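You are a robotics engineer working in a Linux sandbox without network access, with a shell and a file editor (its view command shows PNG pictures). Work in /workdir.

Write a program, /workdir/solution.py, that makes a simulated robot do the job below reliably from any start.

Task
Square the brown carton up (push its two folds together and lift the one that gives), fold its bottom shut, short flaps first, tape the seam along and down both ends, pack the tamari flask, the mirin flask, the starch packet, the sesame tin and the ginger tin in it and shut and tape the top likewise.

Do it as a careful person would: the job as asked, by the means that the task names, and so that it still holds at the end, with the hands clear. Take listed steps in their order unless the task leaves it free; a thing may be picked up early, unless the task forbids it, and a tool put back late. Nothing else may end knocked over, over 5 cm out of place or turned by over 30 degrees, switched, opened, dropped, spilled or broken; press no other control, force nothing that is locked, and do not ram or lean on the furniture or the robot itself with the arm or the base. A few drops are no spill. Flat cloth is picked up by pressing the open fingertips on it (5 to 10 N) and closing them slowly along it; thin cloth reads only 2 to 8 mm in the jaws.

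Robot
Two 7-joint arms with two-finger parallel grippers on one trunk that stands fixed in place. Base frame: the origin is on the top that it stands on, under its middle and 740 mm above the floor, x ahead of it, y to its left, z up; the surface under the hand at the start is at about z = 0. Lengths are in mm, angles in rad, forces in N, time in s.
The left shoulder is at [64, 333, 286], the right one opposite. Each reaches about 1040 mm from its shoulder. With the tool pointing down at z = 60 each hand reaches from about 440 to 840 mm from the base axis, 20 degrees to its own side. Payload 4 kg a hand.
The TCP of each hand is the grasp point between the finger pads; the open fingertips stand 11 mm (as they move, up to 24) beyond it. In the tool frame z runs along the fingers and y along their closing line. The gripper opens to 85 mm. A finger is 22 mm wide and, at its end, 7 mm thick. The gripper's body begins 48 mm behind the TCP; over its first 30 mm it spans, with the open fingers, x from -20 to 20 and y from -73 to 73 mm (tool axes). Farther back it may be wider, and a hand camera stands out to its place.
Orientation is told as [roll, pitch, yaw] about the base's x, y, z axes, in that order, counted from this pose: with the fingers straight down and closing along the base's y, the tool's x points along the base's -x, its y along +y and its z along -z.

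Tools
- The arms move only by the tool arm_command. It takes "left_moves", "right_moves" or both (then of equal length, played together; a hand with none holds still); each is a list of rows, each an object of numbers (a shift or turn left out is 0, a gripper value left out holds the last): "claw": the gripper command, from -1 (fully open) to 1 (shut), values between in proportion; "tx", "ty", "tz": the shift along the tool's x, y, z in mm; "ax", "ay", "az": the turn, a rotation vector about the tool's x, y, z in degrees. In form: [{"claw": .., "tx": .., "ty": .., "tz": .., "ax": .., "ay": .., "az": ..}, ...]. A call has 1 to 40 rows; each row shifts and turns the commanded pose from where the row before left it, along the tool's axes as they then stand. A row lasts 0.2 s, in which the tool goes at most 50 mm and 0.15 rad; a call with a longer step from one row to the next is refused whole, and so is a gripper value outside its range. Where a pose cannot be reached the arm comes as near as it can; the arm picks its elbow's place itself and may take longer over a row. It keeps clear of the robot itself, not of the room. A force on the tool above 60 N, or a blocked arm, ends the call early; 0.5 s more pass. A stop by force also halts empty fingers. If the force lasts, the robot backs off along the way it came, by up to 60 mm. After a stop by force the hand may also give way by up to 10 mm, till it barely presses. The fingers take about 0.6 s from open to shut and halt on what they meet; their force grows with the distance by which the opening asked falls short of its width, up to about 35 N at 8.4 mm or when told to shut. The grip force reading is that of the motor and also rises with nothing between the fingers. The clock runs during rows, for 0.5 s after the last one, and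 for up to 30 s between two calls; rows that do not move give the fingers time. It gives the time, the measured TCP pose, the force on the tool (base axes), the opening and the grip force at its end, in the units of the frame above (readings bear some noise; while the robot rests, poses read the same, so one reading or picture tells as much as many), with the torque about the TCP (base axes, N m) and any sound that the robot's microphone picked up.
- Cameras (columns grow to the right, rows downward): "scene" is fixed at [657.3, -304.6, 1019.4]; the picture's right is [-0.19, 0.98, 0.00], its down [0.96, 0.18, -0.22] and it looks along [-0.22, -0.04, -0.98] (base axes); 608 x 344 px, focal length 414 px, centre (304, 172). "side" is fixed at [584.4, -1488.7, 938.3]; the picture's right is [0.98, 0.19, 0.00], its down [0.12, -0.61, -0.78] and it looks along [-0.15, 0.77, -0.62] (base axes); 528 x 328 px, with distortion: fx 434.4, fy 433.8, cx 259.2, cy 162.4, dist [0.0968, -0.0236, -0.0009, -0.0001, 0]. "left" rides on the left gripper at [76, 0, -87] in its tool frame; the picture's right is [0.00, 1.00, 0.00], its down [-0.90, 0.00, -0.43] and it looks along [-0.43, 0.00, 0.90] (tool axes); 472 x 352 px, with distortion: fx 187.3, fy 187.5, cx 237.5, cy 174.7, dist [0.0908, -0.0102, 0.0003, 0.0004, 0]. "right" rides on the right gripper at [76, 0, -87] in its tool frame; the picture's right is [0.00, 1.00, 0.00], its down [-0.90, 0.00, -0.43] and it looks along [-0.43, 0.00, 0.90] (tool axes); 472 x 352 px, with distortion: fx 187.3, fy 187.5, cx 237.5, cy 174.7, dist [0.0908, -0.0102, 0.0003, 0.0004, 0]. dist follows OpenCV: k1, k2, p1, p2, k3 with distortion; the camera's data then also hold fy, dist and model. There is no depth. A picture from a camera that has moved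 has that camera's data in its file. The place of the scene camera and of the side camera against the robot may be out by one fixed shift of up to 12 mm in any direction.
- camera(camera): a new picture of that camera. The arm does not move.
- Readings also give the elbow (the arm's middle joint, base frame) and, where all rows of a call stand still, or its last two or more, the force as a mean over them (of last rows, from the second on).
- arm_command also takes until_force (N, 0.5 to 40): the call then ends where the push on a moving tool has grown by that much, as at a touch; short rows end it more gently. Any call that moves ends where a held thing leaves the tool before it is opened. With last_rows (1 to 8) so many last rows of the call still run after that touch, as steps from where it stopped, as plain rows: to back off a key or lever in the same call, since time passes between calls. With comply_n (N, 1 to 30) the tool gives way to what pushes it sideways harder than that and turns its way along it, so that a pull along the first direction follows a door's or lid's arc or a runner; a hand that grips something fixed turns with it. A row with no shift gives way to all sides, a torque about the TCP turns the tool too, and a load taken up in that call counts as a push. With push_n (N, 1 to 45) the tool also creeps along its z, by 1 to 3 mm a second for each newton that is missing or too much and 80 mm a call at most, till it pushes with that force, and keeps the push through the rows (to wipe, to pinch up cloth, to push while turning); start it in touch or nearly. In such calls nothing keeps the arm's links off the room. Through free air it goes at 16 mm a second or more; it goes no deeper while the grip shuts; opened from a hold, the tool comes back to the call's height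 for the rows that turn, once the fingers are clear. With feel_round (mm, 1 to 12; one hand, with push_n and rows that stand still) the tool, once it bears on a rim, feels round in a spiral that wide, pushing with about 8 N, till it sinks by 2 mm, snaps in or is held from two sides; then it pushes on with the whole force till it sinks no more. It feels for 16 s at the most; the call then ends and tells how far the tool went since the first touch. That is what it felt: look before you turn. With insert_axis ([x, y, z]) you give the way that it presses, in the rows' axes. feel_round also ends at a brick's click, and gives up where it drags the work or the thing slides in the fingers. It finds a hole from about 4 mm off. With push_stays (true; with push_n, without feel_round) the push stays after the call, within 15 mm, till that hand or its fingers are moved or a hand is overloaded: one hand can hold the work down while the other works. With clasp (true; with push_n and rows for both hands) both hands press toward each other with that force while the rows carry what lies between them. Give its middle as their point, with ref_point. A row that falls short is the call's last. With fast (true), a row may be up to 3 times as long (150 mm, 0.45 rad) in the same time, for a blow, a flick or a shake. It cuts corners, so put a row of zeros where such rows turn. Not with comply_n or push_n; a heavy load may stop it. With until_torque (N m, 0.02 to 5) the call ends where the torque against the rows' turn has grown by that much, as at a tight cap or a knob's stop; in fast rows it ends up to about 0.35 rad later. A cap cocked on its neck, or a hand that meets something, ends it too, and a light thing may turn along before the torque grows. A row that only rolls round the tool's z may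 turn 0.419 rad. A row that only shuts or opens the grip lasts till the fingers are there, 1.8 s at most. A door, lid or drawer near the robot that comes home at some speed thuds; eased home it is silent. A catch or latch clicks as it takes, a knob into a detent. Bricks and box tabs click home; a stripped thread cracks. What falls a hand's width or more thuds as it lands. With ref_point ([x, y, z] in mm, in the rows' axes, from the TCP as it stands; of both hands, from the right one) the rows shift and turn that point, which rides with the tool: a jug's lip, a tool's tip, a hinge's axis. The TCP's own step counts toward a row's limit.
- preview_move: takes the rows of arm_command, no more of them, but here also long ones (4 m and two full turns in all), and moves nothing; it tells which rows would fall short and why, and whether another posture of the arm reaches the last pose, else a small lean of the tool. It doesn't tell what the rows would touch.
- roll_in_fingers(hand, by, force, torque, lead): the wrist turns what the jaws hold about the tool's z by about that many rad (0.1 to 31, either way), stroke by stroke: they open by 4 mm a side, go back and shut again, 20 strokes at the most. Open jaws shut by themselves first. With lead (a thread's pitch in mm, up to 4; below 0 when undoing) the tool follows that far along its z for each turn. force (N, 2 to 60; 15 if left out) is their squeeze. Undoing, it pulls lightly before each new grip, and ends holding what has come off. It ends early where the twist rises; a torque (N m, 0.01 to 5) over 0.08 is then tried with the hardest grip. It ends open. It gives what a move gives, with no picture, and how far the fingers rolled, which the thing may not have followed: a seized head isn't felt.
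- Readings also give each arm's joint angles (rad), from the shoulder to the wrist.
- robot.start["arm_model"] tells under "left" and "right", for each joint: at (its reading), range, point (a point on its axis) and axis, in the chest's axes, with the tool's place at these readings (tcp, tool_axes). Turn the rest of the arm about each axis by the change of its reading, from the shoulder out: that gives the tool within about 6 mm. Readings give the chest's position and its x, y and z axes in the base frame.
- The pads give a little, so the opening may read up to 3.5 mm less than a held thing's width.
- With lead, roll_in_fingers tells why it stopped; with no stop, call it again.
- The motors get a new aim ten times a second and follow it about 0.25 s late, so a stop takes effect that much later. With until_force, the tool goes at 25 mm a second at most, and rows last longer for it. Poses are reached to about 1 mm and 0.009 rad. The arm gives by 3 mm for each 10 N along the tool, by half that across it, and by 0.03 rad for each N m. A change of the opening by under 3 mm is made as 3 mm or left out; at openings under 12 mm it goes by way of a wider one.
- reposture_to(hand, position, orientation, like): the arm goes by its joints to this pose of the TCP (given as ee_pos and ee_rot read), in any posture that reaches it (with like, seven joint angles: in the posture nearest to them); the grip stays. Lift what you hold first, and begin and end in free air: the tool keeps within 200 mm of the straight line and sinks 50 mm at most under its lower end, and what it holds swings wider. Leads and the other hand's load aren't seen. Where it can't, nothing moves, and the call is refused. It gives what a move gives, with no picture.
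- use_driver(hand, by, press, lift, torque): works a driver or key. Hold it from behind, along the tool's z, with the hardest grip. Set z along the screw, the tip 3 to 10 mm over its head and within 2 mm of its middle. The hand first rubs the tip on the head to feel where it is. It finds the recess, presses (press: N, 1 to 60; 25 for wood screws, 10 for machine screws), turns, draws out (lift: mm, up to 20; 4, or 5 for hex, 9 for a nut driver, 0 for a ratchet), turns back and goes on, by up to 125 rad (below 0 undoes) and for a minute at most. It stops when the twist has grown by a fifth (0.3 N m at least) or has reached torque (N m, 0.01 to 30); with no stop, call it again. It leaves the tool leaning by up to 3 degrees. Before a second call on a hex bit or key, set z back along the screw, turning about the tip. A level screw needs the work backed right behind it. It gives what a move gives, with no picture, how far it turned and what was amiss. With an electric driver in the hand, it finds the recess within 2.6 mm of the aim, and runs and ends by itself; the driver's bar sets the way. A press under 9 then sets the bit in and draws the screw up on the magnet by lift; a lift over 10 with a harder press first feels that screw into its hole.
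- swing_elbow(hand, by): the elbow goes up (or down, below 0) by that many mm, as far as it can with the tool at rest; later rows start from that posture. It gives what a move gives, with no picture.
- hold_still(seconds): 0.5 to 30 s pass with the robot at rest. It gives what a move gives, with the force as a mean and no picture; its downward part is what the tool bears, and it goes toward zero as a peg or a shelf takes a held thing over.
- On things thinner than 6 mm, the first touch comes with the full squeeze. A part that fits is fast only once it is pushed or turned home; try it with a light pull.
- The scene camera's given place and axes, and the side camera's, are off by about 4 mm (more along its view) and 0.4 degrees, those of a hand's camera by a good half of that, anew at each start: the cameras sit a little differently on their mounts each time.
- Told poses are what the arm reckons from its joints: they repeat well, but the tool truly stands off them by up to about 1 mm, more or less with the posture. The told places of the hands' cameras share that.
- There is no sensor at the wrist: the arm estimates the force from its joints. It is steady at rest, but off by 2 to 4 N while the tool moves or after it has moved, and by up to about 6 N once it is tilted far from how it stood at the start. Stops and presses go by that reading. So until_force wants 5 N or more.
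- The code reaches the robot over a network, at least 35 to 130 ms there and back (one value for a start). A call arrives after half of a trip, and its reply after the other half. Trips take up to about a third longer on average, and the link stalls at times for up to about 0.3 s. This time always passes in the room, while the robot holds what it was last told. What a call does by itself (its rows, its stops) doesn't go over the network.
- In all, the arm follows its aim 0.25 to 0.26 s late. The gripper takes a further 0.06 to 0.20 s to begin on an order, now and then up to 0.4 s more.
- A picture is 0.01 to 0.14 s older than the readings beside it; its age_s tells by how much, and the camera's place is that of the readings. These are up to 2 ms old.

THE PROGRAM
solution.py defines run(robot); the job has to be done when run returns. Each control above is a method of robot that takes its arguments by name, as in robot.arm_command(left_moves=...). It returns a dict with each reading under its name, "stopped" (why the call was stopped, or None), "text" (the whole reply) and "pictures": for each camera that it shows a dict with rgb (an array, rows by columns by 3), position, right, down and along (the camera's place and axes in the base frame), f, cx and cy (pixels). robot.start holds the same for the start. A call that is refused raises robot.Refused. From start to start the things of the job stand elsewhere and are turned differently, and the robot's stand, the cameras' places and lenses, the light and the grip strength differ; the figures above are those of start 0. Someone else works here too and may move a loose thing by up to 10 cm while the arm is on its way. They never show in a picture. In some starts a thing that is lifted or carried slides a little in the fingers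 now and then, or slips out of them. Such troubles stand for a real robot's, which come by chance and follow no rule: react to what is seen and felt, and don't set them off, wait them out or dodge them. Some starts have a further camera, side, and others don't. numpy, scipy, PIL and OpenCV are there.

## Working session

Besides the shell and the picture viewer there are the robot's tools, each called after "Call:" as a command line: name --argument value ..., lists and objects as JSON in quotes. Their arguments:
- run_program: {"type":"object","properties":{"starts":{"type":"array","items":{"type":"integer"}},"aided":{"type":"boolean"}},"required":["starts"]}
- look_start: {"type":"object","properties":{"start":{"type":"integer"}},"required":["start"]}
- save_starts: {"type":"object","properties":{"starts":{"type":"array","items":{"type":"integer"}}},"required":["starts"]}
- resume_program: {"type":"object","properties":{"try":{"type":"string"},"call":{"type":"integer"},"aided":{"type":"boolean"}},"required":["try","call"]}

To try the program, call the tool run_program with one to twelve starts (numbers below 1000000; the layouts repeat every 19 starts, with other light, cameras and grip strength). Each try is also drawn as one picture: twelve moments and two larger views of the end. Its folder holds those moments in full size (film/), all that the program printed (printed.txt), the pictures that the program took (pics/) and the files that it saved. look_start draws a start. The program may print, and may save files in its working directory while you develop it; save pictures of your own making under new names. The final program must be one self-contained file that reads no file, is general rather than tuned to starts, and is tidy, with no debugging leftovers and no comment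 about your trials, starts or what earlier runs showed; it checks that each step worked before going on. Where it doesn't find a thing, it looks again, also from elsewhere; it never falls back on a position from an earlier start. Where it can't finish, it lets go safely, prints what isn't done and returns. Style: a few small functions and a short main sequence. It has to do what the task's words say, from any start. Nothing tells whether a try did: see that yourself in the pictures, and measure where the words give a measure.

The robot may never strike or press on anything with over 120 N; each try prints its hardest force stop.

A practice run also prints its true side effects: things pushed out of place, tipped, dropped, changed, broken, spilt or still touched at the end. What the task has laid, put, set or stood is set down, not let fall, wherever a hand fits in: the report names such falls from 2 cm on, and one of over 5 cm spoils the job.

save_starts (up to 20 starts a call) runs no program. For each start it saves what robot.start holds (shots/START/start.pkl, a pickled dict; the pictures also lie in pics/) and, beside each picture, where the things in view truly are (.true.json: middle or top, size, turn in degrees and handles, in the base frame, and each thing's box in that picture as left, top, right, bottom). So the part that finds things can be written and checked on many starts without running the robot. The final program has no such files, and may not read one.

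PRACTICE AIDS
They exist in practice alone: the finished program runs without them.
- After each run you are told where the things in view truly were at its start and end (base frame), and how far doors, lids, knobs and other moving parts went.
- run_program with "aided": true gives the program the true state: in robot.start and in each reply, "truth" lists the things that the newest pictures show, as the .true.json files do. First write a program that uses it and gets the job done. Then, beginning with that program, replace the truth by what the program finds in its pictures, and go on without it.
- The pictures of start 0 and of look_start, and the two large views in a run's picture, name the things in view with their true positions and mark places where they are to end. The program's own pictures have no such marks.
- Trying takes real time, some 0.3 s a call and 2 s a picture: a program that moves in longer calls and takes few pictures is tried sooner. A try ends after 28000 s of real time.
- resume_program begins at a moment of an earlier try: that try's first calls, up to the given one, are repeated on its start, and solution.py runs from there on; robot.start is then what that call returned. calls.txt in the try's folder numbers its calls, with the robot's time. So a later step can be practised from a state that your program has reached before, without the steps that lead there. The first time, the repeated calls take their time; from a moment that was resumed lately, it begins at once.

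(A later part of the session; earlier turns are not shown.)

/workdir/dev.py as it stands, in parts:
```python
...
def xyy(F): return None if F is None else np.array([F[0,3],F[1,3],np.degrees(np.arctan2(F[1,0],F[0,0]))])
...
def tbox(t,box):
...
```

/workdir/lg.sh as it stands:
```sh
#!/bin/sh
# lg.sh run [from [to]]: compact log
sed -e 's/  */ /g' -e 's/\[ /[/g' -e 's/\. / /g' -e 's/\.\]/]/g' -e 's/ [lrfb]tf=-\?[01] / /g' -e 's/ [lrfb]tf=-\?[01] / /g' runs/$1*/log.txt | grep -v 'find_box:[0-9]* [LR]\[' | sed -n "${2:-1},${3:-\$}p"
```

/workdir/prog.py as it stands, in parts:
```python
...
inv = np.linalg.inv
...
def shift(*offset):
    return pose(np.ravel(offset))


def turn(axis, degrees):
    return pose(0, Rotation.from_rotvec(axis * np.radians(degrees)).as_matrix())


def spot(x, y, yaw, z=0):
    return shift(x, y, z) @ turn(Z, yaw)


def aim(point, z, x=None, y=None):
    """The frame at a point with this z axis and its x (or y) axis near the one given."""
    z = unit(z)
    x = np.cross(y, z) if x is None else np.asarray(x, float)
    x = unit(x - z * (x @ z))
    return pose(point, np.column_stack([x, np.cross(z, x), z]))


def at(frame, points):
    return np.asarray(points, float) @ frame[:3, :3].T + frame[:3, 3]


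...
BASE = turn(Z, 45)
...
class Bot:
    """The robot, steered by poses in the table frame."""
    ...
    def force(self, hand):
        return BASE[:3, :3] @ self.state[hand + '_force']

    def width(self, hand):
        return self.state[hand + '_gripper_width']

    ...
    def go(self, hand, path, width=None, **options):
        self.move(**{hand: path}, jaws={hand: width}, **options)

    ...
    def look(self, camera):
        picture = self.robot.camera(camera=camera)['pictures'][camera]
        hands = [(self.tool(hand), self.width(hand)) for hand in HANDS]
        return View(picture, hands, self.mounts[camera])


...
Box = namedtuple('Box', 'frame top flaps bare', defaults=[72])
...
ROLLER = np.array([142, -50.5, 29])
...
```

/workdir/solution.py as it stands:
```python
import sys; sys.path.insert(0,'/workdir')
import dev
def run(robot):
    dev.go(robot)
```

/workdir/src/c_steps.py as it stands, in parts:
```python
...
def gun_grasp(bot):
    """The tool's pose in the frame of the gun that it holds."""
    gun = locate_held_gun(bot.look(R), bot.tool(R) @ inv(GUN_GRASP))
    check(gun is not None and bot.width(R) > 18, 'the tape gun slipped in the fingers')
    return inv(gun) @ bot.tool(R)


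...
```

```bash
cd /workdir && cat > /tmp/tp.py <<'E'
import sys,re,glob
for r in sys.argv[1:]:
  for d in sorted(glob.glob(f'/workdir/runs/{r}*')):
    print('==',d.split('/')[-1]); line=''
    for l in open(d+'/log.txt'):
        l=re.sub(r' +',' ',l).replace('[ ','[').replace(' ]',']')
        m=re.match(r'#(\d+) \d+s (run_tape|stow_gun):(\d+) ([LR])\[.*?\] e(\d+) F\[(.*?)\] w([\d.]+) ?(heard: [a-z, ]*)?',l)
        if m:
            F=[float(x) for x in m[6].split()]
            if m[4]=='R' and m[2]=='run_tape': line+=f" {int(m[3])%100}:z{F[2]+4:.0f}/w{float(m[7])-22:.0f}"
            if m[8]: line+='('+''.join(w.strip()[0] for w in m[8][7:].split(','))+')'
        m=re.match(r' #(\d+) gun_grasp.* q([\d.]+) (.*)',l)
        if m:
            v=[float(x) for x in re.findall(r'-?[\d.]+',m[3])]
            line+=f" <q{m[2][1:]} "+(f"{v[0]-v[4]:.1f},{v[2]-v[6]:.1f},{v[3]-v[7]:.1f} a{v[7]:.0f}" if len(v)==8 else '')+'>'
        if 'is_taped' in l: print(line); print('   ',l.split('is_taped')[1][:75].strip(), l.split()[0]); line=''
    if line: print(line)
E
python /tmp/tp.py 075 076 077 078 079 080 081 082
```

```text
== 075_start190
 <q.67 1.4,0.5,0.5 a39> 84:z-0/w0 <q.77 0.0,-1.3,0.0 a40> 86:z-1/w0 87:z-0/w0(r) 88:z9/w5(rr) <q.67 0.5,-2.8,0.6 a37> 91:z0/w0(s) <q.68 0.0,-1.8,0.1 a37> 93:z3/w1(r) 95:z8/w3(r) 97:z8/w3 98:z10/w7 0:z4/w6(s) 1:z-1/w0(r)(s) <q.50 0.1,2.4,-1.0 a27>
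== 075_start192
 <q.68 -0.4,1.2,-0.9 a39> 84:z-0/w0 <q.79 -1.5,0.5,-0.8 a39> 86:z0/w0 87:z-0/w0(r) 88:z17/w1(rrr) <q.65 -0.5,0.9,-0.3 a39> 91:z14/w0(rr) <q.56 -0.6,-0.6,1.2 a39> 93:z11/w0(rrr) 95:z23/w0(r) 97:z19/w1 98:z25/w8 0:z-1/w0 1:z-1/w0(s) <q.61 -1.2,2.7,-1.5 a37>
    q-0.01 [19. 20. 20. 19. 19. 17. 1. 11. -1.] False [[179.6 113.1 119.] yaw #131
 <q.67 0.3,-0.2,0.4 a39> 84:z0/w0 <q.77 0.3,-2.4,0.7 a39> 86:z1/w0 87:z0/w0(r) 88:z17/w0(rrr) <q.66 -1.5,0.7,0.5 a38> 91:z13/w0(rr) <q.59 -0.9,-0.9,0.9 a39> 93:z10/w0(rrr) 95:z21/w0(r) 97:z-0/w0 98:z4/w0(r) 0:z0/w0(s) 1:z-0/w0 <q.67 0.0,-0.9,0.2 a39>
    q0.18 [20. 20. 20. 19. 18. 17. 2. 12. 18.] True [[179.6 110.3 119.] yaw -5 #197
 <q.70 0.0,1.4,0.0 a39> 84:z0/w0 <q.77 -0.8,-0.8,0.0 a40> 86:z0/w0 87:z-0/w0(r) 87:z0/w0 88:z3/w0(rr) <q.65 -1.1,2.2,-0.4 a39> 91:z4/w0 <q.58 -0.7,-0.2,0.4 a39> 93:z6/w0 95:z4/w0 97:z1/w0(s) 98:z9/w0 0:z-2/w0 1:z-2/w0 <q.66 0.1,1.8,-0.4 a39>
== 075_start195
 <q.64 1.0,0.4,-0.5 a39> 84:z2/w0 <q.73 0.6,-0.1,-0.3 a39> 86:z4/w0 87:z3/w0(r) 88:z20/w1(rr) <q.63 1.1,0.4,0.4 a38> 91:z18/w0(rrr) <q.56 -0.5,1.2,-0.3 a39> 93:z10/w0(rr) 95:z19/w1(rr) 97:z17/w2(r) 98:z20/w8(r) 0:z32/w14 1:z0/w0(s) <q.58 2.3,-2.1,1.5 a35>
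    q-0.01 [21. 21. 20. 20. 19. 18. 11. 15. -1.] False [[188.1 97.6 119.] yaw #133
 <q.63 1.6,-1.4,0.3 a39> 84:z2/w0 <q.72 1.3,-0.9,0.0 a39> 86:z3/w0 87:z3/w0(r) 88:z22/w1(rrr) <q.61 -0.7,2.2,-1.0 a39> 91:z16/w0(rr) <q.56 -0.5,1.9,-0.3 a38> 93:z11/w0(rrr) 95:z18/w1(r) 97:z19/w2(r) 98:z20/w8(r) 0:z34/w14 1:z3/w0(s) <q.59 0.9,0.4,-0.2 a35>
    q-0.01 [21. 21. 20. 20. 19. 18. 12. 14. -1.] False [[190.9 93.3 119.] yaw #188
 <q.65 0.5,1.3,-0.5 a39> 84:z3/w0 <q.73 0.9,-0.7,0.3 a39> 86:z2/w0 87:z2/w0(r) 88:z23/w0(rrr) <q.62 0.5,0.5,-0.5 a39> 91:z16/w0(rr) <q.59 0.6,0.1,-0.3 a38> 93:z13/w0(rrr) 95:z20/w2(r) 97:z18/w2 98:z18/w8(rr) 0:z32/w14 1:z2/w0(s) <q.62 1.7,-0.4,-0.3 a37>
    q-0.01 [20. 21. 20. 20. 19. 18. 12. 14. -1.] False [[194.5 89.8 119.] yaw #243
 <q.66 1.4,-0.2,-0.4 a39> 84:z1/w0 <q.73 -0.2,1.5,-1.0 a39> 86:z0/w0 87:z1/w0(r) 88:z20/w0(rrr) <q.61 -0.6,2.9,-1.7 a39> 91:z18/w0(rr) <q.53 -1.1,3.1,-0.7 a38> 93:z12/w0(rrr) 95:z18/w1(r) 97:z19/w2 98:z20/w8(rr) 0:z31/w14 1:z-0/w0(s) <q.60 2.1,-1.5,0.8 a35>
    q-0.00 [21. 20. 20. 19. 19. 18. 13. 15. -0.] False [[196.6 86.3 119.] yaw #298
== 075_start196
 <q.71 0.8,1.0,-0.4 a40> 84:z2/w0 <q.75 0.4,-1.1,-0.2 a40> 86:z4/w0 87:z3/w0(r) 88:z18/w1(rrr) <q.57 -0.5,0.2,0.5 a37> 91:z14/w1(rr) <q.53 0.5,0.0,0.7 a38> 93:z11/w1(rrr) 95:z16/w2(r) 97:z14/w2 98:z15/w9 0:z18/w15 1:z1/w0(s) <q.58 2.4,-2.0,1.2 a37>
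    q-0.02 [21. 19. 20. 19. 19. 18. 10. 13. -2.] False [[183.8 103.2 119.] yaw #145
 <q.68 0.6,1.5,-0.6 a39> 84:z1/w0 <q.75 -0.4,0.5,-0.3 a39> 86:z3/w0 87:z1/w0(r) 88:z20/w0(rrr) <q.59 0.6,-0.1,0.5 a38> 91:z14/w1(rr) <q.55 -0.4,1.1,0.1 a38> 93:z10/w1(rrr) 95:z23/w1(r) 97:z20/w1 98:z22/w8 0:z40/w10 1:z1/w0(s) <q.65 1.7,-0.8,1.4 a34>
    q-0.00 [21. 20. 20. 19. 18. 18. 8. 13. -0.] False [[183.1 106.8 119.] yaw #199
 <q.68 0.2,2.0,-0.7 a39> 84:z2/w0 <q.78 -0.8,0.1,-0.2 a39> 86:z3/w0 87:z2/w0(r) 88:z19/w0(rrr) <q.60 -0.1,0.1,1.1 a38> 91:z15/w1(rr) <q.53 -0.2,0.4,-0.2 a38> 93:z9/w1(rrr) 95:z24/w2(r) 97:z17/w1 98:z23/w8 0:z42/w10 1:z0/w0(s) <q.67 1.6,-0.9,1.1 a35>
    q0.00 [20. 20. 19. 20. 18. 17. 7. 12. 0.] False [[182.4 108.9 119.] yaw -5 #253
 <q.67 0.2,2.7,-0.9 a39> 84:z4/w0 <q.75 0.1,-0.6,-0.6 a40> 86:z3/w0 87:z1/w0(r) 88:z18/w1(rrr) <q.62 -0.6,0.7,0.3 a38> 91:z13/w1(rr) <q.52 -0.2,1.0,-0.1 a39> 93:z11/w1(rrr) 95:z23/w1(r) 97:z4/w0 98:z4/w0(r) 0:z3/w0(s) 1:z1/w0 <q.68 1.2,1.3,-0.2 a39>
    q0.17 [21. 19. 20. 20. 18. 17. 8. 13. 17.] True [[183.1 106.8 119.] yaw -5 #307
 <q.70 1.6,-0.6,0.0 a40> 84:z2/w0 <q.74 0.1,-2.0,0.7 a39> 86:z2/w0 87:z2/w0(r) 88:z19/w1(rr) <q.55 -1.2,2.6,-0.4 a38> 91:z15/w0(rrr) <q.57 0.1,0.2,0.6 a37> 93:z11/w1(rr) 95:z4/w0(r) 97:z4/w0(r) 98:z6/w0(r) 0:z4/w0(srsrs) 1:z1/w0 <q.67 2.5,-1.0,0.6 a39>
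    q0.16 [20. 20. 19. 19. 20. 18. 4. 9. 16.] True [[188.8 108.2 50.] yaw 121. #536
== 075_start197
 <q.71 1.3,-1.4,-0.1 a40> 84:z-2/w0 <q.84 -0.4,-0.4,-0.7 a40> 86:z-1/w0 87:z-1/w0(r) 88:z3/w2(rr) <q.73 0.5,-1.9,0.9 a38> 91:z0/w0 <q.71 1.2,-3.2,0.8 a39> 93:z0/w0 95:z5/w0 97:z-0/w0(s) 98:z11/w0 0:z-1/w0 1:z-2/w0 <q.72 0.1,0.8,-0.5 a39>
== 075_start199
 <q.73 -1.0,0.5,-1.0 a40> 84:z0/w0 <q.83 0.0,-0.1,-0.3 a40> 86:z1/w0 87:z-1/w0(r) 88:z14/w3(rr)(r) <q.37 >(s) <q.60 0.3,-1.5,0.3 a35>
== 075_start203
 <q.76 0.1,1.1,-0.4 a44> 84:z-1/w0 <q.83 0.7,-1.1,0.2 a47> 86:z1/w0 87:z0/w0(r) 88:z18/w0(rrr) <q.77 1.4,-3.2,0.8 a47> 91:z17/w0(rr) <q.70 0.9,-1.9,0.3 a47> 93:z12/w0(rrr) 95:z18/w1(r) 97:z17/w2 98:z18/w10(r) 0:z26/w16 1:z-0/w0(s) <q.63 0.2,0.9,-0.7 a30>
    q0.00 [18. 19. 18. 18. 17. 15. 8. 12. 0.] False [[180.3 103.9 119.] yaw -6 #132
 <q.69 0.0,0.5,0.0 a39> 84:z-0/w0 <q.80 0.0,-0.4,0.3 a39> 86:z-1/w0 87:z-0/w0(r) 88:z18/w0(rrr) <q.67 -0.1,0.2,-0.2 a39> 91:z14/w0(rr) <q.59 0.3,-0.9,0.8 a39> 93:z12/w0(rrr) 95:z23/w0(r) 97:z1/w0 98:z3/w0(r) 0:z1/w0(s) 1:z-0/w0 <q.70 0.6,-0.5,0.6 a37>
    q0.18 [19. 19. 19. 19. 18. 16. 10. 11. 18.] True [[182.4 101.8 119.] yaw - #186
 <q.69 2.0,-2.4,0.5 a39> 84:z0/w0 <q.80 0.1,-1.1,0.1 a39> 86:z-0/w0 87:z-1/w0(r) 88:z19/w0(rrr) <q.63 0.0,0.1,0.1 a39> 91:z13/w0(rr) <q.58 -0.3,0.2,-0.3 a39> 93:z10/w0(rrr) 95:z20/w0(r) 97:z1/w0 98:z2/w0(r) 0:z2/w0(s) 1:z-1/w0 <q.67 1.6,-3.0,1.2 a38>
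    q0.17 [19. 18. 19. 18. 18. 17. 2. 7. 17.] True [[190.9 107.5 50.] yaw 121. #415
== 075_start206
 <q.73 -1.2,1.4,-0.2 a39> 84:z2/w0 <q.84 -0.5,-1.0,-0.2 a39> 86:z1/w0 87:z1/w0(r) 88:z20/w0(rrr) <q.70 -1.1,1.5,-0.2 a38> 91:z12/w0(rr) <q.63 -1.5,0.7,-0.1 a39> 93:z10/w0(rrr) 95:z25/w0(r) 97:z21/w0 98:z25/w7 0:z-0/w0 1:z0/w0(s) <q.74 -0.6,2.0,-0.6 a33>
    q-0.00 [19. 18. 18. 17. 17. 15. 5. 12. -0.] False [[183.1 113.8 119.] yaw #132
 <q.72 -1.0,2.6,-0.7 a39> 84:z0/w0 <q.83 -0.4,-0.6,-0.4 a39> 86:z1/w0 87:z0/w0 88:z17/w0(rrr) <q.72 0.3,-1.6,-0.1 a39> 91:z15/w0(rr) <q.63 -0.3,-2.1,1.1 a38> 93:z12/w0(rrr) 95:z15/w2(r) 97:z15/w2(r) 98:z15/w9(r) 0:z31/w16 1:z0/w0(s) <q.66 0.0,0.8,-0.4 a36>
    q-0.00 [18. 18. 18. 17. 17. 16. 6. 11. -0.] False [[186.7 110.3 119.] yaw #188
 <q.73 -0.5,2.0,-0.7 a40> 84:z1/w0 <q.84 -0.8,-0.7,0.1 a40> 86:z1/w0 87:z-1/w0(r) 88:z14/w0(rrr) <q.72 -1.4,1.6,-0.9 a40> 91:z13/w0(rr) <q.69 -1.3,0.9,-0.8 a40> 93:z9/w0(rrr) 95:z23/w0(r) 97:z20/w0 98:z24/w6 0:z49/w8 1:z-0/w0(s) <q.76 -1.3,1.4,-1.0 a37>
    q-0.00 [18. 18. 18. 17. 16. 15. 6. 10. -0.] False [[186.7 116. 119.] yaw - #243
```

```bash
cd /workdir && ls runs/075_start195 runs/075_start195/film; ls runs/075_start195/pics | head -50 | tr '\n' ' '; echo; ./lg.sh 075_start195 | grep -n 'locate_box' | cut -c1-190; grep -n "GUN *=" -A8 plan.py | head -30; ls old v | head -80 | tr '\n' ' '
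```

```text
runs/075_start195:
calls.txt
end.state
film
film.png
log.txt
mounts.pkl
pics
printed.txt
see
solution.py

runs/075_start195/film:
00_0s.png
01_44s.png
02_66s.png
03_94s.png
04_121s.png
05_164s.png
06_221s.png
07_276s.png
08_358s.png
09_460s.png
10_581s.png
11_688s.png
000_left.json 000_left.png 000_right.json 000_right.png 000_scene.json 000_scene.png 000_side.json 000_side.png 008_right.json 008_right.png 010_right.json 010_right.png 013_right.json 013_right.png 026_right.json 026_right.png 063_right.json 063_right.png 064_left.json 064_left.png 079_right.json 079_right.png 080_left.json 080_left.png 100_right.json 100_right.png 104_right.json 104_right.png 106_right.json 106_right.png 109_right.json 109_right.png 115_right.json 115_right.png 119_right.json 119_right.png 125_right.json 125_right.png 128_right.json 128_right.png 133_right.json 133_right.png 136_right.json 136_right.png 149_right.json 149_right.png 160_right.json 160_right.png 161_left.json 161_left.png 
45: #50 find_box:639 locate_box q0.59 [250 145.7 120.3] [-2 0 -2 -28] err [0.7 -1.7 0.3] [-2 -0 -1 -1] [[187.4 108.2 119 ] yaw -60.0 tilt 90 bbf=-27 bw=90 fbf=-1 lbf=0 lw=90 rbf=0 rw=90]
52: #62 find_box:639 locate_box q0.54 [247.3 148.4 119.9] [70 74 0 -26] err [-1 -0.1 -0.1] [-1 1 1 0] [[183.8 113.1 119 ] yaw -60.0 tilt 90 bbf=-26 bw=91 fbf=-1 lbf=71 lw=89 rbf=73 rw=89]
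65: #77 find_box:639 locate_box q0.47 [240.5 145.6 118.7] [90 90 90 90] err [2.6 1.7 -1.3] [0 0 -0 -0] [[181 108.9 119 ] yaw -60.0 tilt 90 bbf=90 btf=2 bw=91 fbf=90 lbf=90 lw=89 rbf=90 rw=89
112: #130 find_box:639 locate_box q0.58 [251.2 133.6 118.9] [90 90 88 90] err [0.1 -1.1 -1.1] [0 0 -2 -0] [[188.1 97.6 119 ] yaw -60.0 tilt 90 bbf=90 bw=90 fbf=90 lbf=90 lw=90 rbf=90 rw=90]
118: #141 find_box:639 locate_box q0.60 [251.4 133.4 118.9] [90 90 88 88] err [-0.2 -1.1 -1.1] [0 0 -2 -2] [[188.1 97.6 119 ] yaw -60.0 tilt 90 bbf=90 bw=90 fbf=90 lbf=90 lw=90 rbf=90 rw=90]
121: #145 find_box:639 locate_box q0.48 [249 135.3 118.2] [90 90 90 90] err [2.5 0.9 -1.8] [0 0 -0 -0] [[188.1 97.6 119 ] yaw -60.0 tilt 90 bbf=90 bw=90 fbf=90 lbf=90 lw=90 rbf=90 rw=90]
156: #185 find_box:639 locate_box q0.59 [254.5 127.9 117.8] [90 90 90 90] err [-0.4 -0.5 -1.2] [0 0 -0 -0] [[190.9 93.3 119 ] yaw -61.0 tilt 90 bbf=90 bw=90 fbf=90 lbf=90 lw=90 rbf=90 rw=90]
162: #196 find_box:639 locate_box q0.60 [254.5 127.9 117.9] [90 90 90 88] err [-0.4 -0.5 -1.1] [0 0 -0 -2] [[190.9 93.3 119 ] yaw -61.0 tilt 90 bbf=90 bw=90 fbf=90 lbf=90 lw=90 rbf=90 rw=90]
165: #200 find_box:639 locate_box q0.47 [252.2 130.2 117.5] [90 90 90 90] err [2.7 0.4 -1.5] [0 0 -0 -0] [[190.9 93.3 119 ] yaw -61.0 tilt 90 bbf=90 bw=90 fbf=90 lbf=90 lw=90 rbf=90 rw=90]
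200: #240 find_box:639 locate_box q0.61 [258.7 123.3 117 ] [90 90 90 88] err [-0.4 -1.3 -1 ] [0 0 -0 -2] [[194.5 89.8 119 ] yaw -62.0 tilt 90 bbf=90 bw=90 fbf=90 lbf=90 lw=90 rbf=90 rw=90]
206: #251 find_box:639 locate_box q0.61 [258.5 123.2 117 ] [90 90 90 88] err [-0.4 -1 -1 ] [0 0 -0 -2] [[194.5 89.8 119 ] yaw -62.0 tilt 90 bbf=90 bw=90 fbf=90 lbf=90 lw=90 rbf=90 rw=90]
209: #255 find_box:639 locate_box q0.47 [256.1 125.2 116.6] [90 90 90 90] err [2.3 1 -1.4] [0 0 -0 -0] [[194.5 89.8 119 ] yaw -62.0 tilt 90 bbf=90 bw=90 fbf=90 lbf=90 lw=90 rbf=90 rw=90]
244: #295 find_box:639 locate_box q0.61 [262.2 118.2 115.8] [90 90 90 90] err [-0.8 -0.3 -1.2] [0 0 -0 -0] [[196.6 86.3 119 ] yaw -63.0 tilt 90 bbf=90 bw=90 fbf=90 lbf=90 lw=90 rbf=90 rw=90]
33:GUN=np.array([(x,-17,0,16) for x in range(-140,-30,20)]+[(38+28*np.cos(a),10+28*np.sin(a),z,25) for a in np.arange(8)*np.pi/4 for z in (-5,5)]+[(x,y,z,12) for x,y in ((142,-50.5),(122,-35),(105,-25)) for z in (-17,0,17)],float)
34-HELD={'left':None,'right':None}
35-def hold(h,B,H=None): HELD[h]=None if B is None else np.c_[at(inv(H),B[:,:3]),B[:,3]]
36-def balls(h,q,w=0):
37-    T,P,A=ARM[h].fk(q); H=hand_balls(w)
38-    if HELD[h] is not None: H=np.vstack([H,HELD[h]])
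39-    L=seg(P[1],P[3],50,9)+seg(P[3],P[5],46,7)[1:]+seg(P[5],at(T,[0,0,-160]),42,4)
40-    L+=[(*(P[k]+s*30*A[k]),42) for k in (3,) for s in (-1,1)]+[(*(P[5]+s*25*A[5]),36) for s in (-1,1)]
41-    return np.array(L),np.c_[at(T,H[:,:3]),H[:,3]]
old: b_vision_v7.py c_steps_v7.py prog_067.py t1.py t2.py t3.py t4.py t5.py t6.py  v: a.png all_scene_a.png all_scene_b.png all_side_a.png all_side_b.png c1.png c2.png m.png m2.png s0_left.png s0_right.png s0_scene.png s0_side.png s10_left.png s10_right.png s10_scene.png s10_side.png s11_left.png s11_right.png s11_scene.png s11_side.png s12_left.png s12_right.png s12_scene.png s12_side.png s13_left.png s13_right.png s13_scene.png s13_side.png s14_left.png s14_right.png s14_scene.png s14_side.png s15_left.png s15_right.png s15_scene.png s15_side.png s16_left.png s16_right.png s16_scene.png s16_side.png s17_left.png s17_right.png s17_scene.png s17_side.png s18_left.png s18_right.png s18_scene.png s18_side.png s1_left.png s1_right.png s1_scene.png s1_side.png s2_left.png s2_right.png s2_scene.png s2_side.png s3_left.png s3_right.png s3_scene.png s3_side.png s4_left.png s4_right.png s4_scene.png s4_side.png s5_left.png s5_right.png s5_scene.png 
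```

```bash
cd /workdir && ./lg.sh 075_start195 | sed -n '/^#98 /,/^#120 /p' | cut -c1-170; sed -n 100,120p runs/075_start195/calls.txt | cut -c1-150
```

```text
#98 243s fetch_gun:943 R[816 -75 196] e2 F[-0.8 2.3 -4.1] w22.1 
 #99 gun_grasp:949 locate_held_gun q0.64 [-54.1 -17 25.9] a38.5 [-55.1 -17 25.5] a39.0
#100 247s run_tape:984 R[178 252 429] e0 F[1.3 -0.1 -1.9] w22.1 
 #101 gun_grasp:949 locate_held_gun q0.73 [-54.1 -17 25.1] a39.0 [-54.7 -17 25.2] a39.3
#102 249s run_tape:986 R[174 261 322] e1 F[-1 0.1 -0.3] w22.1 
#103 252s run_tape:987 R[185 239 323] e2 F[-3.7 4 -1 ] w22.1 heard: rip 
#104 256s run_tape:988 R[207 198 378] e9 F[-2.9 4.9 16.2] w22.8 heard: rip, rip 
#105 258s run_tape:989 L[127 127 252] e1 F[1 1.6 0.6] w85.2 
 #106 gun_grasp:949 locate_held_gun q0.63 [-53.9 -17 26.3] a38.8 [-55 -17 25.9] a38.4
#107 262s run_tape:991 R[285 57 353] e5 F[-2.8 3.2 13.8] w22.3 heard: rip, rip, rip 
 #108 gun_grasp:949 locate_held_gun q0.56 [-54.8 -17 27.2] a38.5 [-54.3 -17 26 ] a38.8
#109 266s run_tape:993 R[355 -67 297] e3 F[-0.1 3.4 6.5] w22.3 heard: rip, rip 
#110 269s run_tape:994 L[218 182 182] e6 F[-0.6 3.8 12.3] w85.6 
#111 272s run_tape:995 R[368 -93 286] e6 F[0.1 -1.4 15.1] w23.2 heard: rip, rip 
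#112 274s run_tape:997 R[365 -88 286] e0 F[0.3 -1.4 12.6] w23.6 heard: rip 
#113 276s run_tape:998 R[360 -78 256] e0 F[-0.8 -1.1 15.6] w30.4 heard: rip 
#114 279s run_tape:1000 R[325 -10 319] e3 F[7.4 -14 27.8] w36.4 
#115 282s run_tape:1001 R[364 -83 396] e12 F[-1.1 1 -3.7] w22.1 heard: snap 
#116 283s run_tape:1002 L[197 170 265] e0 F[1.1 0.3 -0.2] w85.2 stopped in row 3 (left hand): the held thing left the tool; the commanded pose is now the measured one
#117 284s run_tape:1002 L[181 162 332] e1 F[1.8 0.8 0.6] w85.2 
#118 286s stow_gun:959 R[520 40 300] e0 F[-2.6 -0.6 -2 ] w22.1 
#119 288s stow_gun:960 R[818 -75 196] e1 F[-0.4 1.6 -2.2] w22.1 
 #120 gun_grasp:949 locate_held_gun q0.58 [-56.5 -17 21.8] a36.7 [-58.8 -17 23.9] a35.2
#121 290s stow_gun:962 R[967 -81 47] e0 F[-1.1 2.1 -4.5] w22.1 
#122 293s stow_gun:963 R[968 -81 26] e0 F[-1.1 1.2 -0.6] w22.1 stopped in row 10 (right hand): the force on the tool changed by as much as was asked; the commanded pose n
#123 295s stow_gun:965 R[968 -81 25] e1 F[-3.4 2.7 2.9] w54.8 
#124 297s stow_gun:966 R[966 -117 188] e1 F[0.8 1.7 1.1] w54.8 
 #130 find_box:639 locate_box q0.58 [251.2 133.6 118.9] [90 90 88 90] err [0.1 -1.1 -1.1] [0 0 -2 -0] [[188.1 97.6 119 ] yaw -60.0 tilt 90 bbf=90 bw=90 fbf=90 lbf=90 lw=9
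#131 321s seal:1017 R[321 36 259] e1 F[0.4 3.3 2 ] w85.2 
 #133 seal:1018 is_taped q-0.01 [21 21 20 20 19 18 11 15 -1] False [[188.1 97.6 119 ] yaw -60.0 tilt 90 bbf=90 bw=90 fbf=90 lbf=90 lw=90 rbf=90 rw=90]
TROUBLE seal:1018 the tape does not hold the seam
#134 322s back_off:656 R[321 37 260] e0 F[0.4 3.4 2.1] w85.2 
#135 324s back_off:660 R[322 -8 428] e1 F[-0.8 0.6 0 ] w85.2 
 #141 find_box:639 locate_box q0.60 [251.4 133.4 118.9] [90 90 88 88] err [-0.2 -1.1 -1.1] [0 0 -2 -2] [[188.1 97.6 119 ] yaw -60.0 tilt 90 bbf=90 bw=90 fbf=90 lbf=90 lw=
#142 339s press_long_flaps:884 L[276 82 262] e1 F[1.9 2.3 2.9] w85.2 
#143 342s press_long_flaps:885 L[276 82 182] e5 F[1.9 2.8 8.8] w85.6 
 #145 find_box:639 locate_box q0.48 [249 135.3 118.2] [90 90 90 90] err [2.5 0.9 -1.8] [0 0 -0 -0] [[188.1 97.6 119 ] yaw -60.0 tilt 90 bbf=90 bw=90 fbf=90 lbf=90 lw=90 r
#146 344s fetch_gun:933 R[341 101 369] e0 F[-1.1 -0.7 3.9] w85.2 
#147 354s close_in:622 R[967 -118 142] e1 F[-0 0.4 2.5] w85.2 
 #148 close_in:623 locate q0.62 tape gun [950.4 -22 90 ] err [-0.1 2 -0 ] 
#149 355s fetch_gun:936 R[967 -115 72] e1 F[-1.3 2.2 3.2] w55.2 
#150 358s fetch_gun:937 R[967 -77 25] e0 F[-0.4 -0.1 1.8] w55.2 
#151 360s fetch_gun:938 R[968 -77 26] e1 F[-0.1 -0.6 2.2] w22.1 
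#152 361s fetch_gun:942 R[968 -78 45] e1 F[-2.1 3.3 0 ] w22.1 
#153 362s fetch_gun:943 R[816 -75 196] e1 F[-3 2.3 -2.8] w22.1 
 #154 gun_grasp:949 locate_held_gun q0.63 [-53.6 -17 25 ] a39.0 [-55.2 -17 26.4] a38.7
#155 367s run_tape:984 R[186 242 429] e1 F[-1.6 0.8 -1.6] w22.1 
 #156 gun_grasp:949 locate_held_gun q0.72 [-54.6 -17 25 ] a38.9 [-55.9 -17 25.9] a38.9
#157 369s run_tape:986 R[182 251 322] e1 F[-1.5 0.5 -1.1] w22.1 
#158 372s run_tape:987 R[194 229 323] e2 F[-4.2 3.6 -1.3] w22.1 heard: rip 
#159 376s run_tape:988 R[217 185 380] e9 F[-2.1 0.4 17.9] w22.8 heard: rip, rip, rip 
#160 378s run_tape:989 L[134 116 252] e1 F[2.6 1.1 0.9] w85.2 
 #161 gun_grasp:949 locate_held_gun q0.61 [-55 -17 27.7] a37.6 [-54.3 -17 25.5] a38.6
#162 382s run_tape:991 R[295 47 354] e5 F[-1.8 5.1 12.1] w22.3 heard: rip, rip 
 #163 gun_grasp:949 locate_held_gun q0.56 [-55.1 -17 27.8] a37.8 [-54.6 -17 25.9] a38.1
#164 386s run_tape:993 R[362 -79 297] e3 F[-0.4 1 6.9] w22.3 heard: rip, rip, rip 
#165 389s run_tape:994 L[225 171 182] e6 F[0.5 3.5 12.2] w85.6 
#166 392s run_tape:995 R[375 -105 286] e6 F[-1.1 -0.4 14.1] w23.2 heard: rip 
#167 394s run_tape:997 R[371 -96 286] e0 F[0.9 -0.5 15.3] w23.6 heard: rip 
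#168 396s run_tape:998 R[366 -87 257] e0 F[0.3 -2 16 ] w30.0 heard: rip 
#169 399s run_tape:1000 R[332 -19 321] e3 F[7.6 -16.4 30.4] w36.4 
#170 402s run_tape:1001 R[370 -93 396] e13 F[0.9 -1.1 -1.3] w22.1 heard: snap 
#171 403s run_tape:1002 L[205 160 266] e0 F[0.8 1.8 -0.4] w85.2 stopped in row 3 (left hand): the held thing left the tool; the commanded pose is now the measured one
#172 404s run_tape:1002 L[190 152 333] e1 F[0.4 1.8 1.1] w85.2 
#173 406s stow_gun:959 R[520 40 300] e0 F[-1.7 1.8 -3.5] w22.1 
#174 409s stow_gun:960 R[817 -74 197] e1 F[0.1 2 -2.1] w22.1 
 #175 gun_grasp:949 locate_held_gun q0.59 [-58.3 -17 24.5] a35.1 [-59.2 -17 24.1] a35.3
#176 411s stow_gun:962 R[967 -84 49] e1 F[0.4 0.9 -1 ] w22.1 
#177 414s stow_gun:963 R[967 -83 26] e5 F[-3.4 3.1 5.6] w22.1 
#178 416s stow_gun:965 R[967 -83 26] e5 F[-0.6 2.6 0.7] w54.8 
#179 418s stow_gun:966 R[964 -118 193] e1 F[0.7 0.8 1.1] w54.8 
 #185 find_box:639 locate_box q0.59 [254.5 127.9 117.8] [90 90 90 90] err [-0.4 -0.5 -1.2] [0 0 -0 -0] [[190.9 93.3 119 ] yaw -61.0 tilt 90 bbf=90 bw=90 fbf=90 lbf=90 lw=
#186 442s seal:1017 R[323 29 260] e1 F[-0.9 1.2 1.8] w85.2 
 #188 seal:1018 is_taped q-0.01 [21 21 20 20 19 18 12 14 -1] False [[190.9 93.3 119 ] yaw -61.0 tilt 90 bbf=90 bw=90 fbf=90 lbf=90 lw=90 rbf=90 rw=90]
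TROUBLE seal:1018 the tape does not hold the seam
#189 443s back_off:656 R[323 29 260] e0 F[-0.9 1.2 1.8] w85.2 
#190 445s back_off:660 R[323 -14 429] e1 F[-0.1 1.1 0.8] w85.2 
 #196 find_box:639 locate_box q0.60 [254.5 127.9 117.9] [90 90 90 88] err [-0.4 -0.5 -1.1] [0 0 -0 -2] [[190.9 93.3 119 ] yaw -61.0 tilt 90 bbf=90 bw=90 fbf=90 lbf=90 lw=
#197 460s press_long_flaps:884 L[278 75 262] e0 F[0.7 2.7 1.5] w85.2 
#198 463s press_long_flaps:885 L[278 75 182] e4 F[-0.4 2.1 10.8] w85.6 
 #200 find_box:639 locate_box q0.47 [252.2 130.2 117.5] [90 90 90 90] err [2.7 0.4 -1.5] [0 0 -0 -0] [[190.9 93.3 119 ] yaw -61.0 tilt 90 bbf=90 bw=90 fbf=90 lbf=90 lw=90
#201 465s fetch_gun:933 R[341 101 368] e1 F[0.1 1.9 1.3] w85.2 
#202 475s close_in:622 R[967 -119 142] e1 F[-1.3 2.2 2.9] w85.2 
 #203 close_in:623 locate q0.61 tape gun [948.4 -23.5 90.3] err [-0.2 1.2 0.3] 
#204 476s fetch_gun:936 R[966 -116 72] e1 F[-0.1 2.7 2.7] w55.2 
#205 479s fetch_gun:937 R[966 -78 25] e1 F[-2.3 -0.8 1.6] w55.2 
#206 480s fetch_gun:938 R[966 -79 26] e1 F[-0.6 0.2 3 ] w22.1 
#207 481s fetch_gun:942 R[966 -79 45] e1 F[-0.6 2.7 -1.8] w22.1 
#208 483s fetch_gun:943 R[817 -75 197] e0 F[-0.8 3 -1.9] w22.1 
 #209 gun_grasp:949 locate_held_gun q0.65 [-54.4 -17 27.1] a38.3 [-54.9 -17 25.8] a38.8
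#210 487s run_tape:984 R[192 238 429] e0 F[-1.3 0.4 -1.1] w22.1 
 #211 gun_grasp:949 locate_held_gun q0.73 [-53.8 -17 24.4] a39.4 [-54.7 -17 25.1] a39.1
#212 490s run_tape:986 R[187 246 321] e1 F[0.8 1.1 -1.7] w22.1 
#213 492s run_tape:987 R[199 225 322] e2 F[-4 3.6 -1.8] w22.1 heard: rip 
#214 497s run_tape:988 R[221 181 379] e9 F[-1.9 3.3 19.1] w22.3 heard: rip, rip, rip 
#215 498s run_tape:989 L[138 114 252] e0 F[1 2.4 0.1] w85.2 
 #216 gun_grasp:949 locate_held_gun q0.62 [-53.6 -17 26.3] a38.1 [-54.1 -17 25.8] a38.6
#217 502s run_tape:991 R[296 41 353] e5 F[0.1 1.6 12.4] w22.3 heard: rip, rip 
 #218 gun_grasp:949 locate_held_gun q0.59 [-53.5 -17 26.5] a38.1 [-54.1 -17 26.4] a38.4
#219 506s run_tape:993 R[361 -85 297] e4 F[2.2 1.9 9.4] w22.3 heard: rip, rip, rip 
#220 509s run_tape:994 L[229 167 182] e6 F[0.3 2.3 13.6] w85.6 
#221 513s run_tape:995 R[374 -111 286] e6 F[0.7 -0.4 15.5] w23.6 heard: rip 
#222 514s run_tape:997 R[371 -104 286] e0 F[-0 0.1 14.5] w23.6 
#223 516s run_tape:998 R[366 -95 256] e0 F[-1.3 -0 14.2] w30.4 heard: rip, rip 
#224 520s run_tape:1000 R[334 -27 319] e3 F[6.3 -16.3 28.2] w36.4 
#225 522s run_tape:1001 R[370 -100 396] e12 F[-0.5 0.6 -1.9] w22.1 heard: snap 
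#226 524s run_tape:1002 L[208 156 266] e0 F[1.7 1.3 1.6] w85.2 stopped in row 3 (left hand): the held thing left the tool; the commanded pose is now the measured one
#227 525s run_tape:1002 L[193 148 333] e1 F[2.1 2.4 1 ] w85.2 
#228 526s stow_gun:959 R[520 39 300] e1 F[-1.3 0.8 -1.6] w22.1 
#229 529s stow_gun:960 R[817 -75 197] e0 F[-1.1 0.8 -2.3] w22.1 
 #230 gun_grasp:949 locate_held_gun q0.62 [-54.8 -17 24.1] a36.9 [-56.5 -17 24.5] a37.2
#231 532s stow_gun:962 R[967 -82 50] e2 F[-0.6 1.1 -1 ] w22.1 
#232 535s stow_gun:963 R[967 -82 26] e5 F[-3.7 0.5 3.9] w22.1 
#233 537s stow_gun:965 R[967 -81 25] e4 F[-1.8 0.5 3.8] w54.8 
#234 539s stow_gun:966 R[965 -117 192] e1 F[-0.2 2.2 0 ] w54.8 
 #240 find_box:639 locate_box q0.61 [258.7 123.3 117 ] [90 90 90 88] err [-0.4 -1.3 -1 ] [0 0 -0 -2] [[194.5 89.8 119 ] yaw -62.0 tilt 90 bbf=90 bw=90 fbf=90 lbf=90 lw=90
#241 563s seal:1017 R[325 24 260] e0 F[-0 1.3 1.5] w85.2 
 #243 seal:1018 is_taped q-0.01 [20 21 20 20 19 18 12 14 -1] False [[194.5 89.8 119 ] yaw -62.0 tilt 90 bbf=90 bw=90 fbf=90 lbf=90 lw=90 rbf=90 rw=90]
TROUBLE seal:1018 the tape does not hold the seam
#244 564s back_off:656 R[325 24 260] e0 F[-0.4 0.8 1.5] w85.2 
#245 566s back_off:660 R[325 -20 430] e1 F[-1 0.7 0.8] w85.2 
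 #251 find_box:639 locate_box q0.61 [258.5 123.2 117 ] [90 90 90 88] err [-0.4 -1 -1 ] [0 0 -0 -2] [[194.5 89.8 119 ] yaw -62.0 tilt 90 bbf=90 bw=90 fbf=90 lbf=90 lw=90 r
#252 581s press_long_flaps:884 L[281 70 262] e0 F[-0.3 0.1 -0.2] w85.2 
#253 584s press_long_flaps:885 L[282 71 182] e5 F[1.6 3.2 10.8] w85.6 
 #255 find_box:639 locate_box q0.47 [256.1 125.2 116.6] [90 90 90 90] err [2.3 1 -1.4] [0 0 -0 -0] [[194.5 89.8 119 ] yaw -62.0 tilt 90 bbf=90 bw=90 fbf=90 lbf=90 lw=90 r
#256 586s fetch_gun:933 R[341 101 368] e0 F[-2.6 0.5 2.4] w85.2 
#257 596s close_in:622 R[967 -118 142] e1 F[0.1 2 2.4] w85.2 
 #258 close_in:623 locate q0.62 tape gun [948.8 -24.6 90.2] err [0.2 0.8 0.2] 
#259 597s fetch_gun:936 R[966 -118 72] e1 F[-1.8 2.1 2.6] w55.2 
#260 600s fetch_gun:937 R[966 -79 25] e0 F[-1 -0.7 2.3] w55.2 
#261 602s fetch_gun:938 R[966 -79 26] e1 F[0.6 1.1 2.8] w22.1 
#262 603s fetch_gun:942 R[966 -80 46] e0 F[-0.1 2.2 -3.2] w22.1 
#263 606s fetch_gun:943 R[818 -75 196] e1 F[-1.8 0.6 -2.5] w22.1 
 #264 gun_grasp:949 locate_held_gun q0.66 [-53.9 -17 26.1] a38.6 [-55.3 -17 26.3] a39.0
#265 610s run_tape:984 R[197 234 428] e1 F[-0.4 -1.2 -2.7] w22.1 
 #266 gun_grasp:949 locate_held_gun q0.73 [-55.1 -17 26.3] a38.1 [-54.9 -17 24.8] a39.1
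#267 613s run_tape:986 R[194 243 323] e1 F[-0.8 0.6 -4 ] w22.1 
#268 616s run_tape:987 R[204 221 323] e2 F[-4.3 3.6 -2.7] w22.1 heard: rip 
#269 620s run_tape:988 R[227 177 379] e8 F[-2.5 2.8 16.3] w22.3 heard: rip, rip, rip 
#270 622s run_tape:989 L[141 110 252] e1 F[1.6 0.7 1.3] w85.2 
 #271 gun_grasp:949 locate_held_gun q0.61 [-54.9 -17 28.6] a37.2 [-54.3 -17 25.7] a38.9
#272 626s run_tape:991 R[300 36 354] e5 F[-2.5 -0.5 14 ] w22.3 heard: rip, rip 
 #273 gun_grasp:949 locate_held_gun q0.53 [-55.3 -17 29.1] a37.6 [-54.2 -17 26 ] a38.3
#274 630s run_tape:993 R[364 -91 298] e4 F[-0.4 3.9 7.8] w22.3 heard: rip, rip, rip 
#275 632s run_tape:994 L[233 162 182] e6 F[0.6 2.4 11.8] w85.6 
#276 636s run_tape:995 R[377 -117 286] e6 F[-0.2 -1.1 14.5] w23.2 heard: rip 
#277 638s run_tape:997 R[374 -112 287] e0 F[0.6 -0.4 14.6] w23.6 
#278 640s run_tape:998 R[370 -104 257] e0 F[-0.9 -2.8 15.9] w30.0 heard: rip, rip 
#279 643s run_tape:1000 R[337 -33 320] e4 F[5.7 -12.1 27.4] w36.4 
#280 646s run_tape:1001 R[372 -106 396] e14 F[-1.3 1.5 -4.3] w22.1 heard: snap 
#281 647s run_tape:1002 L[212 151 266] e0 F[2.5 2.5 -0.4] w85.2 stopped in row 3 (left hand): the held thing left the tool; the commanded pose is now the measured one
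#282 648s run_tape:1002 L[197 144 333] e1 F[0.8 1.4 -0.6] w85.2 
#283 650s stow_gun:959 R[520 41 300] e1 F[-1.1 1.5 -3.4] w22.1 
#284 652s stow_gun:960 R[818 -76 195] e2 F[-1.8 3.7 -3.6] w22.1 
 #285 gun_grasp:949 locate_held_gun q0.60 [-56.6 -17 22.5] a36.2 [-58.7 -17 24 ] a35.4
#286 654s stow_gun:962 R[968 -82 47] e1 F[-1 1.7 -1.2] w22.1 
#287 656s stow_gun:963 R[967 -82 26] e0 F[-2.7 1.8 0.8] w22.1 stopped in row 10 (right hand): the force on the tool changed by as much as was asked; the commanded pose no
#288 658s stow_gun:965 R[967 -82 26] e0 F[-0.8 1.9 2.6] w54.8 
#289 660s stow_gun:966 R[965 -118 189] e2 F[-1.2 2.1 2.4] w54.8 
 #295 find_box:639 locate_box q0.61 [262.2 118.2 115.8] [90 90 90 90] err [-0.8 -0.3 -1.2] [0 0 -0 -0] [[196.6 86.3 119 ] yaw -63.0 tilt 90 bbf=90 bw=90 fbf=90 lbf=90 lw=
#296 684s seal:1017 R[327 18 259] e1 F[-1.8 0.5 2.7] w85.2 
 #298 seal:1018 is_taped q-0.00 [21 20 20 19 19 18 13 15 -0] False [[196.6 86.3 119 ] yaw -63.0 tilt 90 bbf=90 bw=90 fbf=90 lbf=90 lw=90 rbf=90 rw=90]
TROUBLE seal:1018 the tape does not hold the seam
#299 686s back_off:656 R[327 18 259] e0 F[-1.8 0.4 2.7] w85.2 
#300 688s back_off:660 R[326 -26 430] e1 F[-1.4 -0.3 0 ] w85.2 
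100 247.1 s arm_command
101 247.2 s camera
102 249.2 s arm_command
103 251.9 s arm_command
104 256.3 s arm_command
105 258.0 s arm_command
106 258.1 s camera
107 262.1 s arm_command
108 262.1 s camera
109 266.0 s arm_command
110 268.8 s arm_command
111 272.4 s arm_command
112 274.0 s arm_command
113 276.2 s arm_command
114 279.3 s arm_command
115 282.0 s arm_command
116 283.1 s arm_command
117 284.0 s arm_command
118 285.6 s arm_command
119 287.8 s arm_command
120 287.8 s camera
```

```bash
cd /workdir && cat > /tmp/head.py <<'E'
import sys; sys.path.insert(0,'/workdir')
import dev, prog as P, numpy as np, cv2
from prog import *
def state(bot,tag,cam='right',save=False):
    v=bot.look(cam); t=v.truth; T=dev.tbox(t,bot.box); B=bot.box.frame
    g=t.get('red tape gun'); s=''
    if g and T:
        c,k=at(inv(T.frame)@BASE,[g['centre'],g['handles'][0]]); d=c-k; s=f'gun c{c-bot.box.top*Z} dir{np.degrees(np.arctan2(-d[2],d[0])):.1f}'
    c=t.get('brown carton',{})
    print(tag,'box',T and dev.xyy(inv(B)@T.frame),c.get('tilt'),s,'FR',bot.force(R)@B[:3,:3]+4*Z,'FL',bot.force(L)@B[:3,:3],f'w{bot.width(R):.1f}',*[l[7:] for l in bot.state['text'].split('\n') if l.startswith('heard')])
    if save: cv2.imwrite(f'x_{tag}.png',v.picture['rgb'][:,:,::-1])
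E
cat /tmp/head.py - > solution.py <<'E'
def main(robot):
    bot=Bot(robot); bot.box=box=Box(spot(240.5,145.6,118.7),169,(90,)*4); bot.carrying='tape gun'
    def gun(x, z, slope):
        return box.frame @ shift(x, 0, box.top + z) @ turn(Y, slope) @ aim(0, -Y, x=X) @ shift(-ROLLER)
    last=[(125,60,80)]
    def to(*b, step=5, **options):
        a=last[0]; last[0]=b
        count = int(max(np.hypot(b[0] - a[0], b[1] - a[1]) / step, abs(b[2] - a[2]) / 2)) + 1
        bot.go(R,[gun(*station) @ grasp for station in np.linspace(a, b, count + 1)[1:]], **options)
        state(bot,'%d_%d_%d'%b)
    grasp=P.gun_grasp(bot)
    to(127,30,82,step=20); to(127,-46,82,step=20)
    for x in (119,116,113,110,107,104,101): to(x,-46,82,step=3)
    for z in (-30,-15,-5): to(101,z,82)
    to(98,3,82); to(90,3,82); to(75,2,81); to(60,2,80)
    hold=partial(on_seam,box)
    bot.go(L, [hold(-55, 0, 30), hold(40, 105, 70)], 85)
    to(20,0,67); to(-15,-1,55); to(-55,-3,42); to(-90,-4,30.5)
    bot.go(L, [hold(45, 0, 30), hold(45, 0, -6)], step=15)
    to(-105,-3,30); to(-112,-3,30); to(-117,-3,30); to(-122,-3,30); to(-127,-3,30); to(-132,-3,30);  to(-137,-3,30); to(-137,-10,30); to(-137,-16,30)
    for x in (-132,-127,-122,-117): to(x,-16,30)
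    state(bot,'s','side',True)
def run(robot):
    dev.RUN.append('075_start195'); dev.go(robot,main)
E
```

```text
(no output)
```

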